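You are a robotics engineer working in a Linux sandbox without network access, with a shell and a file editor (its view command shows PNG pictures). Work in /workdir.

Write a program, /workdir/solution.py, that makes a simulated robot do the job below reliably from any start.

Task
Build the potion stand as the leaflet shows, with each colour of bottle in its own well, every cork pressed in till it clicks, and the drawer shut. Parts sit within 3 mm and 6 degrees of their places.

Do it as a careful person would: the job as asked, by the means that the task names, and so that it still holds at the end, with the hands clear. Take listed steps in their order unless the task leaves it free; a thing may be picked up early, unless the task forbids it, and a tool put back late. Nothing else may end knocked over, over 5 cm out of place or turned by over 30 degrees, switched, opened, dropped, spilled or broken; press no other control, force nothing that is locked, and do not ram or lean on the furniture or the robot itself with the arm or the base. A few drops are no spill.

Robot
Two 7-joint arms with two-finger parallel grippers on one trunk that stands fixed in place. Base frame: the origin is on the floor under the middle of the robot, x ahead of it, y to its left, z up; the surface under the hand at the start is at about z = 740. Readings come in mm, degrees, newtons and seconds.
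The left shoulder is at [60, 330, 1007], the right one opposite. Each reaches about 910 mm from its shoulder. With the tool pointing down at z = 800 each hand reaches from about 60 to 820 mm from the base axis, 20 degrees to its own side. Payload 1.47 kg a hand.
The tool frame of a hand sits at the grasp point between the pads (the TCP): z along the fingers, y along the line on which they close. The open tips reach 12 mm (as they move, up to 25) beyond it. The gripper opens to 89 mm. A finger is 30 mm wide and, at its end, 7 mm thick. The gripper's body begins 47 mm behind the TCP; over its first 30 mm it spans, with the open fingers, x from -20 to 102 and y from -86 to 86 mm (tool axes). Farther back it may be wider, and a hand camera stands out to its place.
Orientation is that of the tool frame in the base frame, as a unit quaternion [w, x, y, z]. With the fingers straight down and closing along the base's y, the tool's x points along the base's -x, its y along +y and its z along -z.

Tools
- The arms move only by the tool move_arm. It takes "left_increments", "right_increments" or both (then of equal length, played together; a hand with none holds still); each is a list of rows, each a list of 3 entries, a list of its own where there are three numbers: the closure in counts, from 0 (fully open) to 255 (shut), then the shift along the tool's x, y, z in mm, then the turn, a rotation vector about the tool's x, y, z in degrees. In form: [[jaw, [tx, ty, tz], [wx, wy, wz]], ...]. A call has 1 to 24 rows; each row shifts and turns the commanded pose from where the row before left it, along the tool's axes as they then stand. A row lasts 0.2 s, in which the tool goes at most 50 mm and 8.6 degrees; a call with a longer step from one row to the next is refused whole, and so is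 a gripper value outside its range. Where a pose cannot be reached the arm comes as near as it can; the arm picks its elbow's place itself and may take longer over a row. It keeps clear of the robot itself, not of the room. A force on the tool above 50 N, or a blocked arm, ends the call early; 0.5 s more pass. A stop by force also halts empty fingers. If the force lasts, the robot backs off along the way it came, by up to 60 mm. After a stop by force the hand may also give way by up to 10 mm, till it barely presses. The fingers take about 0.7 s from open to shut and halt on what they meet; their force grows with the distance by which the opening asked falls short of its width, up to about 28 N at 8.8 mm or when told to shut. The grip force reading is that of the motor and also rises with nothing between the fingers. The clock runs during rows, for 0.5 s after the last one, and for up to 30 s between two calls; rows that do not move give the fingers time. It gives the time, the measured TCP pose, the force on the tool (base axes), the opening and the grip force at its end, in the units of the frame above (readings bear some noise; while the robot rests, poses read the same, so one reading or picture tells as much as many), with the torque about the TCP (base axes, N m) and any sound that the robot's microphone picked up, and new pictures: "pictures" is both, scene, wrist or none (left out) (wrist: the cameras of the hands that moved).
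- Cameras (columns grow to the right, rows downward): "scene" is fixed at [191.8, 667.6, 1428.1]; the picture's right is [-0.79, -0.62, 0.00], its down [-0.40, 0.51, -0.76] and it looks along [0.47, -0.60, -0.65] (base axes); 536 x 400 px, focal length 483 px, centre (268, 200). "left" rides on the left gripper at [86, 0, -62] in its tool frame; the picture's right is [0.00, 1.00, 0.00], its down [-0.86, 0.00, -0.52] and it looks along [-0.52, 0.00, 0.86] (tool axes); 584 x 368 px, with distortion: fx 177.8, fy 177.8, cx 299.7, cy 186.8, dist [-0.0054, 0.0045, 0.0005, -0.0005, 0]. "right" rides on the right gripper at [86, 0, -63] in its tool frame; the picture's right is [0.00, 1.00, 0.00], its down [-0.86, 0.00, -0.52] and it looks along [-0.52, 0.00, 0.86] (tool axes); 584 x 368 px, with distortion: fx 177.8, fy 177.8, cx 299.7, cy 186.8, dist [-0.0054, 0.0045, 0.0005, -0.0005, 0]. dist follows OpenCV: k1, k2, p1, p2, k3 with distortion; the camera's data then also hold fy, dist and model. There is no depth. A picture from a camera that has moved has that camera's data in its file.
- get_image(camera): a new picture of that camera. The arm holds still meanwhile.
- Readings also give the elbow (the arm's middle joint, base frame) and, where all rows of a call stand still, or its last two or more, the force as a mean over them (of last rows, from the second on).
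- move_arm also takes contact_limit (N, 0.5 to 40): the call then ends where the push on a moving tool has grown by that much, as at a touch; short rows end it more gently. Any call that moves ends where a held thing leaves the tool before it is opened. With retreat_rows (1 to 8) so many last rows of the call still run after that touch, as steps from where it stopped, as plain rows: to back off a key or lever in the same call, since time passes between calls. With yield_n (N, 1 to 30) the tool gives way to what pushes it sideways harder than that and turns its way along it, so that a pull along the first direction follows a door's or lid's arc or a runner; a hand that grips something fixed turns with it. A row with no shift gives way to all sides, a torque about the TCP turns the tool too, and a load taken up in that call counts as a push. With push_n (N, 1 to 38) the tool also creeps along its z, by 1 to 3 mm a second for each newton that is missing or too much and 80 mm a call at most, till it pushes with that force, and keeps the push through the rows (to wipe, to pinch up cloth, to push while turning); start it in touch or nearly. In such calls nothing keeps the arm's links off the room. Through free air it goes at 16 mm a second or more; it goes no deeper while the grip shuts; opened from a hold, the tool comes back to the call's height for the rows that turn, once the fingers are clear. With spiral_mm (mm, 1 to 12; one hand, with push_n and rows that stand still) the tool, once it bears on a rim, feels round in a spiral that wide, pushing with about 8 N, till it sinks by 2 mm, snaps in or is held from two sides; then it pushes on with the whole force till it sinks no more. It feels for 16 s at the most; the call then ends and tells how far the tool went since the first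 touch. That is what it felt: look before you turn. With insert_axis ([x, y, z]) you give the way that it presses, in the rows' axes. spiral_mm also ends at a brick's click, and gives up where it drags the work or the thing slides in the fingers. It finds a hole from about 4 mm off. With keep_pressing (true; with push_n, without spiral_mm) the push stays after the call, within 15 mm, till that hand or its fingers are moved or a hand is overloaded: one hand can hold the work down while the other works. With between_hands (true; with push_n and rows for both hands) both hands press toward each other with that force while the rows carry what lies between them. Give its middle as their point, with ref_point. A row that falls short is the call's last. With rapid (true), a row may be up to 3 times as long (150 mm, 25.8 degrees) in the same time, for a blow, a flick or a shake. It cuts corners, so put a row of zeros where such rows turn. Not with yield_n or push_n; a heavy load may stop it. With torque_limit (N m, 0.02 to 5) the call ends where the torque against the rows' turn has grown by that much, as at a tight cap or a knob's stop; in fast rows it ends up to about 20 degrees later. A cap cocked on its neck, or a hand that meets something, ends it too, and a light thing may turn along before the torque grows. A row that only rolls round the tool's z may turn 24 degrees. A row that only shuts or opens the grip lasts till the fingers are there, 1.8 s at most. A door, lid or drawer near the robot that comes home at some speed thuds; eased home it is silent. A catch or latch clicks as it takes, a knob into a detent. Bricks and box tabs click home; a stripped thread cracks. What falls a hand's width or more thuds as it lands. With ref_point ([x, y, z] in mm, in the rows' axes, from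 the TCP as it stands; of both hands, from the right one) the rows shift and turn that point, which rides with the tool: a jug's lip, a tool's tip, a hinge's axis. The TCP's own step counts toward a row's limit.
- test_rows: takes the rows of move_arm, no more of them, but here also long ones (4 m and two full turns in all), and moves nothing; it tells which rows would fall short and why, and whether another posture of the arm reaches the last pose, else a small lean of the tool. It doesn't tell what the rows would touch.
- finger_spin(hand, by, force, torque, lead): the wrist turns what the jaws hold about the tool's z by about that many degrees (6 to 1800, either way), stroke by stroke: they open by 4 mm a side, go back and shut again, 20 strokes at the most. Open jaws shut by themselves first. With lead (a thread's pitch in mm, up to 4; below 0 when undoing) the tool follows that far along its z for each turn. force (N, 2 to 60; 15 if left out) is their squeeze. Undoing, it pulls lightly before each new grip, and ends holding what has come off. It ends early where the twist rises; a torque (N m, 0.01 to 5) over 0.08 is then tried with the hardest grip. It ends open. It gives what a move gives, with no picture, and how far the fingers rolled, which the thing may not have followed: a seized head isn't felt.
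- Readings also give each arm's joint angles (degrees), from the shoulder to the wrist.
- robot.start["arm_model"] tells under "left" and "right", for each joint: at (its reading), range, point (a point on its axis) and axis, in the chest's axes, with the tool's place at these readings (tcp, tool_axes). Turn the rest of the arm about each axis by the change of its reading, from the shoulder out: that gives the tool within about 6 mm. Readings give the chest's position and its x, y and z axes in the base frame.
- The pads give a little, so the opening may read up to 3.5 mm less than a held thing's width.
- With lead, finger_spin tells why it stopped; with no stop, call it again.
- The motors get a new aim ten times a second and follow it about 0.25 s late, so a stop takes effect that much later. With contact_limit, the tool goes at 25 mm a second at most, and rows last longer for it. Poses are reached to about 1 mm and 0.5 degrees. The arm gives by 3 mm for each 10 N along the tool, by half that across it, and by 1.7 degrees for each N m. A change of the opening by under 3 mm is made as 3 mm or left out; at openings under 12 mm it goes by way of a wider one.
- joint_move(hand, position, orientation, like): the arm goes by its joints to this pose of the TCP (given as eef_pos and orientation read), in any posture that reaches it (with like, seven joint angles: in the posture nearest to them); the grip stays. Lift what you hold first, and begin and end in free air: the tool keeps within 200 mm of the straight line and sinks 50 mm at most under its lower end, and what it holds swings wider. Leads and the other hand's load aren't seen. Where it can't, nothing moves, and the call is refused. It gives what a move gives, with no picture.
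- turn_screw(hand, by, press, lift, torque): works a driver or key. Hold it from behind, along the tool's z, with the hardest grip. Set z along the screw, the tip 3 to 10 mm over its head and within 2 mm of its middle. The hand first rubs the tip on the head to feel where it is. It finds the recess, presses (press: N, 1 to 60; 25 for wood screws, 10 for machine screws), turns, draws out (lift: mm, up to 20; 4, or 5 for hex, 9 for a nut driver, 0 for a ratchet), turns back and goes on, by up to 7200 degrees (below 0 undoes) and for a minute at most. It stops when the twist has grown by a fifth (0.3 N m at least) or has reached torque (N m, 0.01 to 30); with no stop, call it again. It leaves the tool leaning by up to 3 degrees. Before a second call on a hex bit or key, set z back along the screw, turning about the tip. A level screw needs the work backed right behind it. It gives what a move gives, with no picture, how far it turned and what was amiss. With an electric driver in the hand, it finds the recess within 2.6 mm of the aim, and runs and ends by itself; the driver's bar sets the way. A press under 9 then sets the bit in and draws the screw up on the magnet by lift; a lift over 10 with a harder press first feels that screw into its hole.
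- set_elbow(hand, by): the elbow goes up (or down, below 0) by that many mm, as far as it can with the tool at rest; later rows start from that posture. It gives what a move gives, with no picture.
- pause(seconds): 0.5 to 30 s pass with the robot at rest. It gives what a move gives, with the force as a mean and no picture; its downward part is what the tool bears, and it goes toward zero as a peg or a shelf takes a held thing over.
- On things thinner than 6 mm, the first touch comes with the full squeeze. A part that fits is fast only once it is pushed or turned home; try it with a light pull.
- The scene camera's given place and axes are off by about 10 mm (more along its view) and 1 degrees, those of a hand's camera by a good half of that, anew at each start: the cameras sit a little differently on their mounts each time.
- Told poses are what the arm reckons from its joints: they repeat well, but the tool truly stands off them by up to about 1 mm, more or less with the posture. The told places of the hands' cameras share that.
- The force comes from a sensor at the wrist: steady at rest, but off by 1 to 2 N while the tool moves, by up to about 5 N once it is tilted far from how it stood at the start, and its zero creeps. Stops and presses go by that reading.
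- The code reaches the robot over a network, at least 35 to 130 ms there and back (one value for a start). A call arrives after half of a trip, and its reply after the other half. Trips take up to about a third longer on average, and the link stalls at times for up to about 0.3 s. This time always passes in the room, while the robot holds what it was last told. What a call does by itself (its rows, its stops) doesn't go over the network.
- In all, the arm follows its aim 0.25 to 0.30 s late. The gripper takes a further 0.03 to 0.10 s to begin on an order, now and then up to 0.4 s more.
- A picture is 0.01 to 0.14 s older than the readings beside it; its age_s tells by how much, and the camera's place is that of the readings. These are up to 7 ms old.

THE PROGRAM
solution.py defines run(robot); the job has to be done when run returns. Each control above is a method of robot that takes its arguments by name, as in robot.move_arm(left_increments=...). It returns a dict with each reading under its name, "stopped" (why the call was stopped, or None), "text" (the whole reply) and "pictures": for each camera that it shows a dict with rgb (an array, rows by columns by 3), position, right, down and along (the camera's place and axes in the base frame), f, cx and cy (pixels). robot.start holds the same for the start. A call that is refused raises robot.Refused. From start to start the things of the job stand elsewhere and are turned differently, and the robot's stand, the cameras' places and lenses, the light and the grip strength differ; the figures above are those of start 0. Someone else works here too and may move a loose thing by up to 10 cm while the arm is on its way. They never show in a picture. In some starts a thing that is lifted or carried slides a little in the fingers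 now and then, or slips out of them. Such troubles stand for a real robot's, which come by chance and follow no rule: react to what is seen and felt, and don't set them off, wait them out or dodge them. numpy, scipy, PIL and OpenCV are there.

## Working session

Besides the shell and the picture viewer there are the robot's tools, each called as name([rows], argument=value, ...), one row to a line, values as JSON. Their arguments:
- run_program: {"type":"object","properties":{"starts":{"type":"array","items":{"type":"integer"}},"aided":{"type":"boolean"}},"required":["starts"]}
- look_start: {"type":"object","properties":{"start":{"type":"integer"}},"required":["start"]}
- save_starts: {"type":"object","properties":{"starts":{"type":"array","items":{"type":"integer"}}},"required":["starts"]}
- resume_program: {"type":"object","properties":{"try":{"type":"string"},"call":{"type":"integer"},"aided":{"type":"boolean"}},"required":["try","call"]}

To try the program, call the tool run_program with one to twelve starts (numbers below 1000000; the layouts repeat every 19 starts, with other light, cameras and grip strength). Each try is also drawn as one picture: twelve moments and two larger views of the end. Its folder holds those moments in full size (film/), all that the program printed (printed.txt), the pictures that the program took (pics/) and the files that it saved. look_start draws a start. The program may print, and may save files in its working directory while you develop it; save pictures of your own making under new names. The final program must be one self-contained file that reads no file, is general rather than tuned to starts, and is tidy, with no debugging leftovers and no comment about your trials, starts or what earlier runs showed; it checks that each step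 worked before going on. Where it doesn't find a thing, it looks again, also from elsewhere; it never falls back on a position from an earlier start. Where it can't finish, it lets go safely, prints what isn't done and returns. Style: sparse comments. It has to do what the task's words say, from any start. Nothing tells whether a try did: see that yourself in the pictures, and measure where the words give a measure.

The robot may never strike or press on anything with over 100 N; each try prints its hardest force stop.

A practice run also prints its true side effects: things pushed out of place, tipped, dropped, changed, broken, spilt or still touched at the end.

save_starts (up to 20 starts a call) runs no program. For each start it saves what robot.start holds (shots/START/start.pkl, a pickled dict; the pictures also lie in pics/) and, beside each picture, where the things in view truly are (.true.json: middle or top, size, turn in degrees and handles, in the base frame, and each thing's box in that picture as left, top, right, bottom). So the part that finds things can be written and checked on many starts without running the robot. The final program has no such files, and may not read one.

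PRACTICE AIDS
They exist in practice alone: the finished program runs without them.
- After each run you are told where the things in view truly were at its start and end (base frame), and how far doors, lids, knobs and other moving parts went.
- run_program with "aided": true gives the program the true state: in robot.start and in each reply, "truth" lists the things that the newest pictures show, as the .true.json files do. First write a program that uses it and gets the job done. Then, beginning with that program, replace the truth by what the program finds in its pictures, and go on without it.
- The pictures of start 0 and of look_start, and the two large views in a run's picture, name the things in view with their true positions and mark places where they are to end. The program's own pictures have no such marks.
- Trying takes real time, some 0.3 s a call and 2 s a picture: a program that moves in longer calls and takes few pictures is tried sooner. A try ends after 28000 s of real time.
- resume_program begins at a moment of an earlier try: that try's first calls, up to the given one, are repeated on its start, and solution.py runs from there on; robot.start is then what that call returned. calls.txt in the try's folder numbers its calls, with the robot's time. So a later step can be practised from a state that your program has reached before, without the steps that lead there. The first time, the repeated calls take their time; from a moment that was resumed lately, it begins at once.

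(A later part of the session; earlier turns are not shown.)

View /workdir/v/a.png

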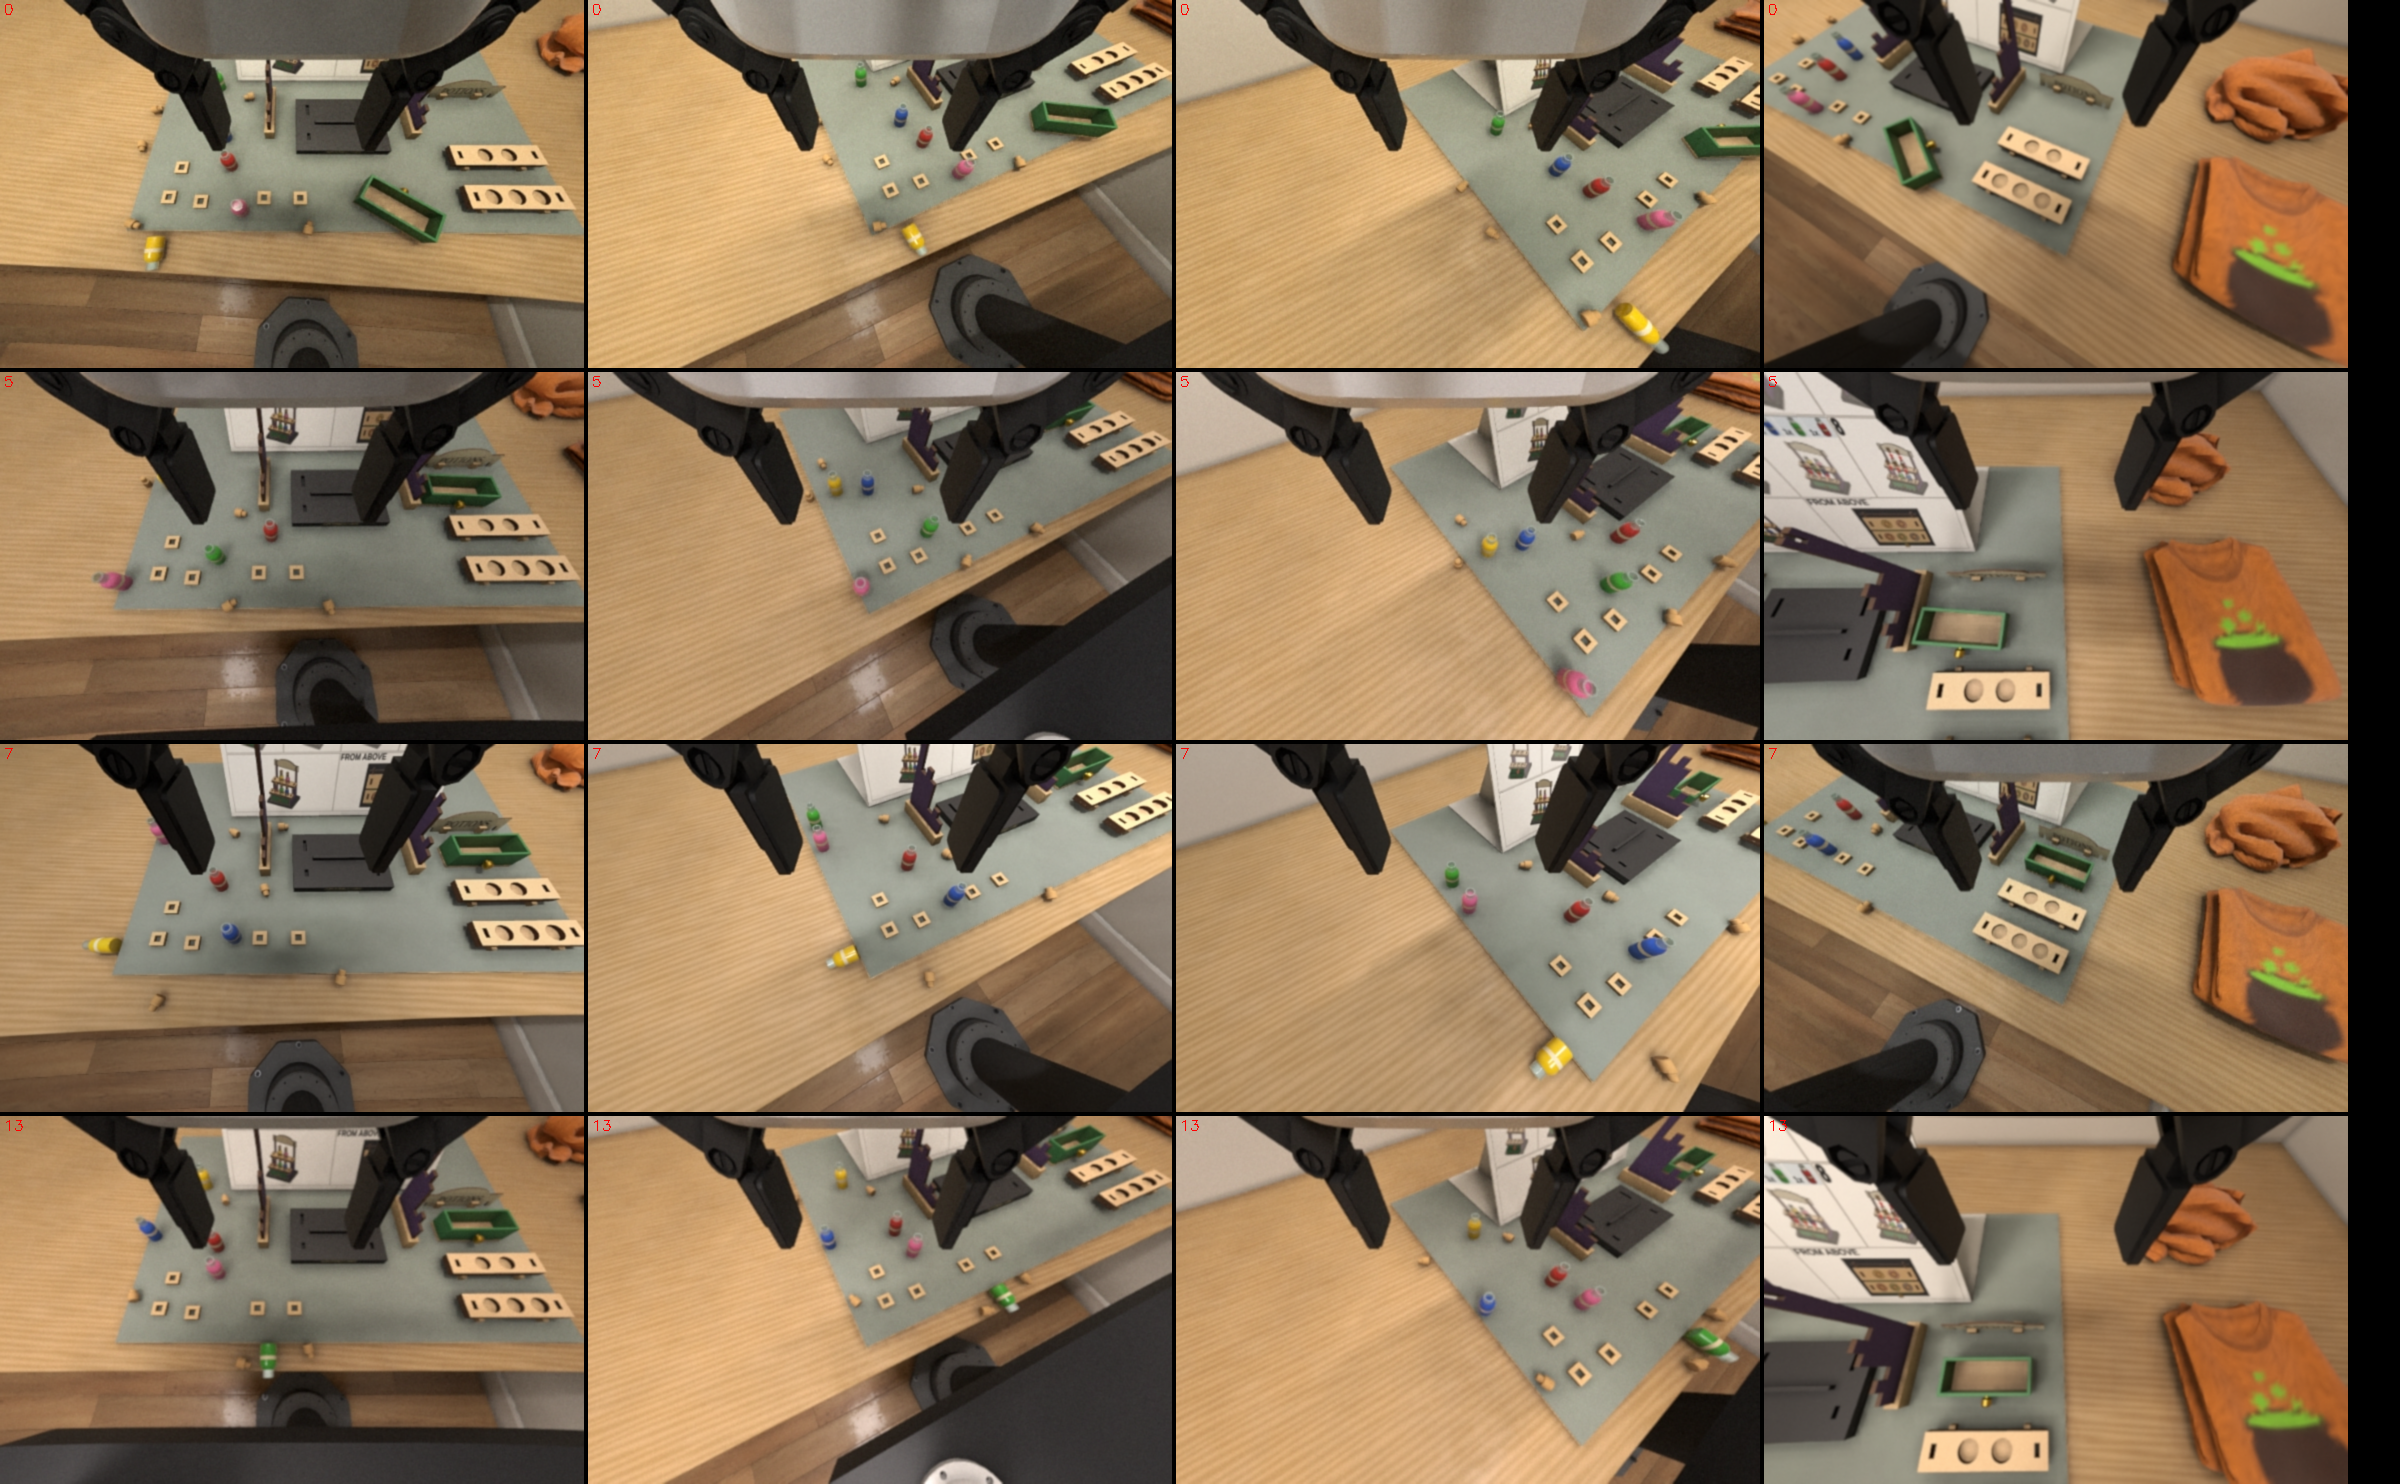

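```bash
cd /workdir && ls && wc -l src/*.py && cat mk.sh harness.py off.py dev.py
```

```text
__pycache__
ba.py
cal4.pkl
cal8.pkl
dev.py
devcfg.json
dims.pkl
f1.py
f2.py
f3.py
f4.py
f5.py
harness.py
kitp.py
lib0.py
mk.sh
mont.py
off.py
pics
runs
shots
show.py
solution.py
src
start0
starts.pkl
t1.py
t10.py
t11.py
t2.py
t3.py
t4.py
t5.py
t6.py
t7.py
t8.py
t9.py
v
x0.py
  140 src/10_kin.py
  128 src/20_shape.py
  225 src/30_view.py
  139 src/40_kit.py
  111 src/50_hand.py
  130 src/60_world.py
   61 src/70_find.py
   62 src/80_build.py
  996 total
#!/bin/sh
cd /workdir; if [ "$1" = final ]; then cat src/*.py > solution.py; else cat src/*.py harness.py > solution.py; [ -n "$1" ] && echo "{\"try\":\"$1\",\"call\":$2}" > devcfg.json; fi; python -m py_compile solution.py


# ================= development harness (not part of the final program)
import pickle as _pk, json as _js, os as _os, time as _tm, copy as _cp, traceback as _tb
np.set_printoptions(precision=2, suppress=True, linewidth=170, legacy="1.25")
def _pack(r):
    if not isinstance(r, dict) or not r.get('pictures'): return r
    return dict(r, pictures={k: dict(p, rgb=cv2.imencode('.png', p['rgb'])[1]) for k, p in r['pictures'].items()})
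def _unpack(r):
    if not isinstance(r, dict) or not r.get('pictures'): return r
    return dict(r, pictures={k: dict(p, rgb=cv2.imdecode(p['rgb'], 1)) for k, p in r['pictures'].items()})
def _load(path):
    out = []
    with open(path + '/log.pkl', 'rb') as f:
        while True:
            try: out.append(_pk.load(f))
            except Exception: return out
class EndOfLog(BaseException): pass
class _Refused(Exception): pass
class Tape:
    """Replays a log up to a call, then goes on with the live robot, recording."""
    def __init__(s, robot=None, path=None, upto=None):
        s.robot, s.n, s.clock = robot, 0, 0
        s.Refused = robot.Refused if robot else _Refused
        s.old = _load(path) if path else []
        if upto is not None: s.old = s.old[:upto + 1]
        s.start = _unpack(s.old[0]) if s.old else robot.start
        s.f = open('log.pkl', 'wb') if robot else None
        s.put(_pack(s.start))
    def put(s, x):
        if s.f: _pk.dump(x, s.f); s.f.flush()
    def __getattr__(s, name):
        def call(**kw):
            s.n += 1
            if s.n < len(s.old):
                nm, k0, r = s.old[s.n]
                if nm != name or k0.get('hand', k0.get('camera')) != kw.get('hand', kw.get('camera')): raise EndOfLog(f'call {s.n}: log has {nm}, program wants {name}')
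                s.put((nm, k0, r)); r = _unpack(r)
            elif s.robot is None: raise EndOfLog(f'end of log at {s.n}')
            else:
                try: r = getattr(s.robot, name)(**kw)
                except s.Refused as e: r = str(e)
                s.put((name, kw, _pack(r)))
            if isinstance(r, str): raise s.Refused(r)
            s.clock = r.get('clock', s.clock)
            return r
        return call
import builtins as _bi
TAPE = None
def print(*a, **k):
    _bi.print(f'[{TAPE.n} {TAPE.clock:.0f}s]' if TAPE else '', *[round(float(x), 2) if isinstance(x, (float, np.floating)) else x for x in a], flush=True, **k)
_run = run
def run(robot):
    global TAPE
    cfg = _js.load(open('/workdir/devcfg.json'))
    resumed = robot.start.get('clock', 0) > 0
    TAPE = Tape(robot, '/workdir/runs/' + cfg['try'] if resumed else None, cfg['call'] if resumed else None)
    if _os.path.exists('/workdir/hook.py'): exec(open('/workdir/hook.py').read(), globals())
    t = _tm.time()
    try: _run(TAPE)
    except BaseException: _bi.print(_tb.format_exc())
    print('real time', _tm.time() - t, 'cpu', _tm.process_time())
from dev import *
exec(open('/workdir/harness.py').read())
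def views_of(path):
    """Survey views of a recorded run, with the board fitted again."""
    import os
    c=path+'/survey.pkl'
    if os.path.exists(c): return pickle.load(open(c,'rb'))
    b=Builder(Tape(None,path)); b.calibrate(); V=b.survey()
    out=dict(views=V,poses={t.name:t.pose for t in b.things}); pickle.dump(out,open(c,'wb')); return out
import glob,pickle,json,time,sys
for _f in sorted(glob.glob('/workdir/src/*.py')): exec(compile(open(_f).read(),_f,'exec'))
np.set_printoptions(precision=2,suppress=True,linewidth=170)
def draw(view,items,scale=3,crop=True,gamma=0.7,others=None,reach=1.5,pad=25,flip=True):
    im=(255*(np.clip(view.image,0,255)/255)**gamma).astype(np.uint8)[:,:,::-1]
    im=cv2.resize(im,None,fx=scale,fy=scale,interpolation=cv2.INTER_CUBIC); U=[]
    for k,(sh,T) in enumerate(items):
        o=joined(*[placed(grown(s.boxes,.6),t) for j,(s,t) in enumerate(items) if j!=k],*([] if others is None else [others]))
        P,uv,n,b,l=view.outline(sh,T,o)
        if not len(P): continue
        off,st=view.edges(uv,n,b,reach); U.append(uv)
        for p,a,s in zip(uv,off,st):
            cv2.circle(im,tuple(np.rint(((p+.5)*scale-.5)*16).astype(int)),16 if scale>2 else 10,(0,255,0) if s>.2 and abs(a)<.5 else (0,255,255) if s>.2 else (0,0,255),-1,cv2.LINE_AA,4)
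    if crop and U:
        U=np.concatenate(U); a=(np.maximum(U.min(0)-pad,0)*scale).astype(int); b=((U.max(0)+pad)*scale).astype(int); im=im[a[1]:b[1],a[0]:b[0]]
    return np.ascontiguousarray(im[::-1,::-1] if flip and view.size[0]==584 else im)
def pack(ims,W=1900,name='/workdir/v/a.png'):
    out=np.zeros((9000,W,3),np.uint8); x=y=h=0
    for im in ims:
        im=im[:,:W]
        if x+im.shape[1]>W: x=0;y+=h+4;h=0
        out[y:y+im.shape[0],x:x+im.shape[1]]=im; x+=im.shape[1]+4; h=max(h,im.shape[0])
    cv2.imwrite(name,out[:y+h])
def label(im,t): cv2.putText(im,str(t),(3,14),0,0.5,(0,0,255),1); return im
```

```bash
cd /workdir && cat src/00*.py src/10_kin.py src/20_shape.py
```

```text
from functools import cache, cached_property
from itertools import product

import cv2
import numpy as np
from scipy.spatial.transform import Rotation


# ---------------------------------------------------------------- frames

def turn(axis, degrees):
    v = np.eye(3)["xyz".index(axis)] if isinstance(axis, str) else np.asarray(axis, float)
    return Rotation.from_rotvec(v * np.radians(degrees)).as_matrix()


def frame(p=(0, 0, 0), R=None):
    T = np.eye(4)
    T[:3, 3] = p
    if R is not None:
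        T[:3, :3] = R
    return T


def shift(x=0.0, y=0.0, z=0.0):
    return frame((x, y, z))


def spin(axis, degrees):
    return frame(R=turn(axis, degrees))


def inv(T):
    return frame(-T[:3, :3].T @ T[:3, 3], T[:3, :3].T)


def carry(T, P):
    return np.asarray(P, float) @ T[:3, :3].T + T[:3, 3]


def twist(x):
    return frame(x[:3], Rotation.from_rotvec(np.radians(x[3:6])).as_matrix())


def untwist(T):
    return np.r_[T[:3, 3], np.degrees(Rotation.from_matrix(T[:3, :3]).as_rotvec())]


def gap(A, B):
    d = untwist(inv(A) @ B)
    return np.linalg.norm(d[:3]), np.linalg.norm(d[3:])


def blend(A, B, t):
    return A @ twist(untwist(inv(A) @ B) * t)


def unit(v):
    v = np.asarray(v, float)
    return v / np.maximum(np.linalg.norm(v, axis=-1, keepdims=True), 1e-9)


def yaw_of(T):
    return np.degrees(np.arctan2(T[1, 0], T[0, 0]))


def aim(heading=0.0, pitch=0.0, roll=0.0):
    """Tool pointing down, its camera looking along heading, the fingers swung forward by pitch."""
    return spin("z", heading) @ spin("y", -pitch) @ spin("x", roll) @ np.diag([-1.0, 1, -1, 1])


# ---------------------------------------------------------------- arm kinematics

class Chain:
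    def __init__(self, start, side):
        m = start["arm_model"][side]
        chest = frame(start["chest position"], np.array(start["chest axes"]).T)
        self.zero = np.array(m["at"])
        self.low, self.high = np.array(m["range"]).T
        self.points = carry(chest, m["point"])
        self.axes = unit(np.array(m["axis"]) @ chest[:3, :3].T)
        self.tool = chest @ frame(m["tcp"], Rotation.from_matrix(np.array(m["tool_axes"]).T).as_matrix())
        self.cross = [np.cross(np.eye(3), a) for a in self.axes]

    def forward(self, q):
        """Tool poses, joint points and joint axes for rows of joint angles."""
        angle = np.radians(np.atleast_2d(q) - self.zero)[..., None, None]
        R, p = np.eye(3)[None], np.zeros((len(angle), 3))
        points, axes = np.empty((2, len(angle), 7, 3))
        for j, K in enumerate(self.cross):
            points[:, j], axes[:, j] = R @ self.points[j] + p, R @ self.axes[j]
            R = R @ (np.eye(3) + np.sin(angle[:, j]) * K + (1 - np.cos(angle[:, j])) * (K @ K))
            p = points[:, j] - R @ self.points[j]
        T = np.tile(np.eye(4), (len(angle), 1, 1))
        T[:, :3, :3], T[:, :3, 3] = R @ self.tool[:3, :3], R @ self.tool[:3, 3] + p
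        return T, points, axes

    def solve(self, goal, q, rounds=40, upright=0.0, margin=6.0):
        """Damped least squares from the seeds q; upright draws the elbow to the top."""
        q = np.array(np.atleast_2d(q), float)
        goal = np.broadcast_to(goal, (len(q), 4, 4))
        low, high = self.low + margin, self.high - margin
        for k in range(rounds + 1):
            T, points, axes = self.forward(q)
            spun = Rotation.from_matrix(goal[:, :3, :3] @ T[:, :3, :3].transpose(0, 2, 1)).as_rotvec()
            e = np.c_[(goal[:, :3, 3] - T[:, :3, 3]) / 300, spun]
            miss = np.linalg.norm(e, axis=1)
            if k == rounds or (not upright and miss.max() < 1e-3):
                return q, miss < 4e-3
            J = np.concatenate([np.cross(axes, T[:, None, :3, 3] - points) / 300, axes], 2)
            e *= np.minimum(1, 0.5 / np.maximum(miss, 1e-9))[:, None]
            want = np.zeros_like(q)
            if k < rounds - 6:
                want[:, 2] = -upright * np.radians(q[:, 2])
            for _ in range(2):
                rest = e - np.einsum("nji,nj->ni", J, want)
                normal = J.transpose(0, 2, 1) @ J + (1e-4 + 0.02 * np.minimum(miss, 0.5))[:, None, None] * np.eye(6)
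                step = want + (J @ np.linalg.solve(normal, rest[..., None]))[..., 0]
                stuck = ((q <= low) & (step < 0)) | ((q >= high) & (step > 0))
                if not stuck.any():
                    break
                J, want = J * ~stuck[..., None], want * ~stuck
            q = np.clip(q + np.degrees(step), low, high)

    def postures(self, goal):
        """Joint angles that reach goal, the most natural first."""
        d = goal[:3, 3] - 200 * goal[:3, 2] - self.points[0]
        bearing = np.degrees(np.arctan2(d[1], d[0])) * self.axes[0, 2]
        seeds = [[bearing, 5, 0, 100, j5, j6, j7] for j7 in (-150, -50, 50, 150)
                 for j5, j6 in ((0, 80), (70, 70), (-70, 70), (0, -40))]
        q, ok = self.solve(goal, seeds, upright=0.5)
        q = q[ok]
        q = q[np.argsort(self.strain(q))]
        keep = [i for i in range(len(q)) if i == 0 or np.abs(q[:i] - q[i]).max(1).min() > 15]
        return q[keep]

    def strain(self, q):
        q = np.atleast_2d(q)
        near_limit = np.maximum(0, 20 - np.minimum(q - self.low, self.high - q)).sum(1)
        straight = np.maximum(0, 35 - q[:, 3]) + np.maximum(0, 20 - np.abs(q[:, 5]))
        return np.abs(q[:, 2]) / 30 + np.abs(q[:, 4]) / 120 + (near_limit + straight) / 15


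# ---------------------------------------------------------------- solids

def box(x, y, z, T=np.eye(4)):
    """One oriented box as rows: three axes, the centre, the half sizes."""
    low, high = np.sort([x, y, z], axis=1).T
    return placed(np.vstack([np.eye(3), (low + high) / 2, (high - low) / 2])[None], T)


def placed(boxes, T):
    out = boxes.copy()
    out[:, :4] = boxes[:, :4] @ T[:3, :3].T
    out[:, 3] += T[:3, 3]
    return out


def grown(boxes, by):
    out = boxes.copy()
    out[:, 4] = np.maximum(out[:, 4] + by, 0.05)
    return out


def joined(*boxes):
    return np.concatenate([np.zeros((0, 5, 3)), *boxes])


def drum(r, z, T=np.eye(4)):
    return joined(*[box((-r, r), (-0.41 * r, 0.41 * r), z, T @ spin("z", a)) for a in (0, 45, 90, 135)])


def corners(boxes):
    signs = np.array(list(product((-1, 1), repeat=3)))
    return (boxes[:, None, 3] + (signs * boxes[:, None, 4]) @ boxes[:, :3]).reshape(-1, 3)


def first_hit(origin, rays, boxes):
    """How far along each ray, in ray lengths, it enters the nearest box."""
    if not len(boxes):
        return np.full(len(rays), np.inf)
    o = np.einsum("mij,mj->im", boxes[:, :3], origin - boxes[:, 3])
    near, far = 0.0, np.inf
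    for k in range(3):
        d = 1 / (rays @ boxes[:, k].T + 1e-12)
        middle, half = -o[k] * d, boxes[:, 4, k] * np.abs(d)
        near, far = np.maximum(near, middle - half), np.minimum(far, middle + half)
    return np.where(near < far, near, np.inf).min(1)


def point_gaps(P, boxes):
    d = np.abs(np.einsum("mij,nmj->nmi", boxes[:, :3], P[:, None] - boxes[:, 3])) - boxes[:, 4]
    return np.linalg.norm(np.maximum(d, 0), axis=2) + np.minimum(d.max(2), 0)


def box_gap(A, B, enough=30.0):
    """The least distance between two sets of boxes along their separating axes."""
    if not len(A) or not len(B):
        return enough
    apart = np.linalg.norm(A[:, None, 3] - B[:, 3], axis=2)
    i, j = np.nonzero(apart - np.linalg.norm(A[:, 4], axis=1)[:, None] - np.linalg.norm(B[:, 4], axis=1) < enough)
    if not len(i):
        return enough
    a, b = A[i], B[j]
    skew = unit(np.cross(a[:, :3, None], b[:, None, :3]).reshape(-1, 9, 3))
    axes = np.concatenate([a[:, :3], b[:, :3], skew], 1)
    reach = sum((np.abs(axes @ s[:, :3].transpose(0, 2, 1)) * s[:, None, 4]).sum(2) for s in (a, b))
    gaps = np.abs(np.einsum("nki,ni->nk", axes, a[:, 3] - b[:, 3])) - reach
    return min(enough, np.where(np.linalg.norm(axes, axis=2) > 0.5, gaps, -1e9).max(1).min())


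def rectangle(x, y):
    return [(x[0], y[0]), (x[1], y[0]), (x[1], y[1]), (x[0], y[1])]


def circle(x, y, r, n=24):
    return [(x + r * np.cos(a), y + r * np.sin(a)) for a in np.arange(n) * 2 * np.pi / n]


class Shape:
    """Edge samples for the cameras, and boxes for occlusion and clearance.

    A sample holds a point, its step along the edge and the normals of the two faces that meet there.
    Its style: drawn as an outline only; brighter than what lies behind; first face brighter than the second.
    """

    def __init__(self, *boxes):
        self.samples, self.styles, self.boxes = np.zeros((0, 4, 3)), np.zeros((0, 3)), joined(*boxes)

    def edge(self, a, b, n1, n2, style=(0, 0, 0), T=np.eye(4), pitch=3.0):
        a, b = np.asarray(a, float), np.asarray(b, float)
        n = max(1, int(np.linalg.norm(b - a) / pitch + 0.3))
        rows = np.array([[a + (b - a) * (i + 0.5) / n, (b - a) / n, n1, n2] for i in range(n)]) @ T[:3, :3].T
        rows[:, 0] += T[:3, 3]
        self.samples = np.concatenate([self.samples, rows])
        self.styles = np.concatenate([self.styles, np.tile(style, (n, 1))])

    def rim(self, outline, z, up=1, style=(0, 0, 0), T=np.eye(4)):
        """A loop of edges round a face; anticlockwise for a solid, clockwise for a hole."""
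        for a, b in zip(outline, outline[1:] + outline[:1]):
            self.edge((*a, z), (*b, z), (0, 0, up), unit((b[1] - a[1], a[0] - b[0], 0)), style, T)

    def prism(self, outline, z, style=(0, 0, 0), T=np.eye(4)):
        self.rim(outline, z[0], -1, style, T)
        self.rim(outline, z[1], 1, style, T)
        for a, b, c in zip(outline[-1:] + outline[:-1], outline, outline[1:] + outline[:1]):
            n1, n2 = unit((b[1] - a[1], a[0] - b[0], 0)), unit((c[1] - b[1], b[0] - c[0], 0))
            if np.cross(n1, n2)[2] > 0.5:
                self.edge((*b, z[0]), (*b, z[1]), n1, n2, (0, style[1], 0), T)

    def lathe(self, profile, marks=(), T=np.eye(4), n=24):
        """A solid of revolution from (radius, height) pairs; marks are painted rings."""
        profile = np.array(profile, float)
        slope = np.diff(profile, axis=0)
        normals = unit(np.c_[slope[:, 1], -slope[:, 0]])
        half = np.pi / n

        def at(rz, a):
            return rz[0] * np.cos(a), rz[0] * np.sin(a), rz[1]

        for a in np.arange(n) * 2 * half:
            for p, q, m in zip(profile, profile[1:], normals):
                if abs(m[0]) > 0.3:
                    self.edge(at(p, a), at(q, a), at(m, a - half), at(m, a + half), (1, 0, 0), T)
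            rings = list(zip(profile[1:], normals, normals[1:])) + [(p, (1, 0), (1, 0)) for p in marks]
            for p, m1, m2 in rings:
                smooth = 0.7 < np.dot(m1, m2) < 1
                chord = (p[0] / np.cos(half), p[1])
                self.edge(at(chord, a - half), at(chord, a + half), at(m1, a), at(m2, a), (smooth, 0, 0), T)cat: 'src/00*.py': No such file or directory
```

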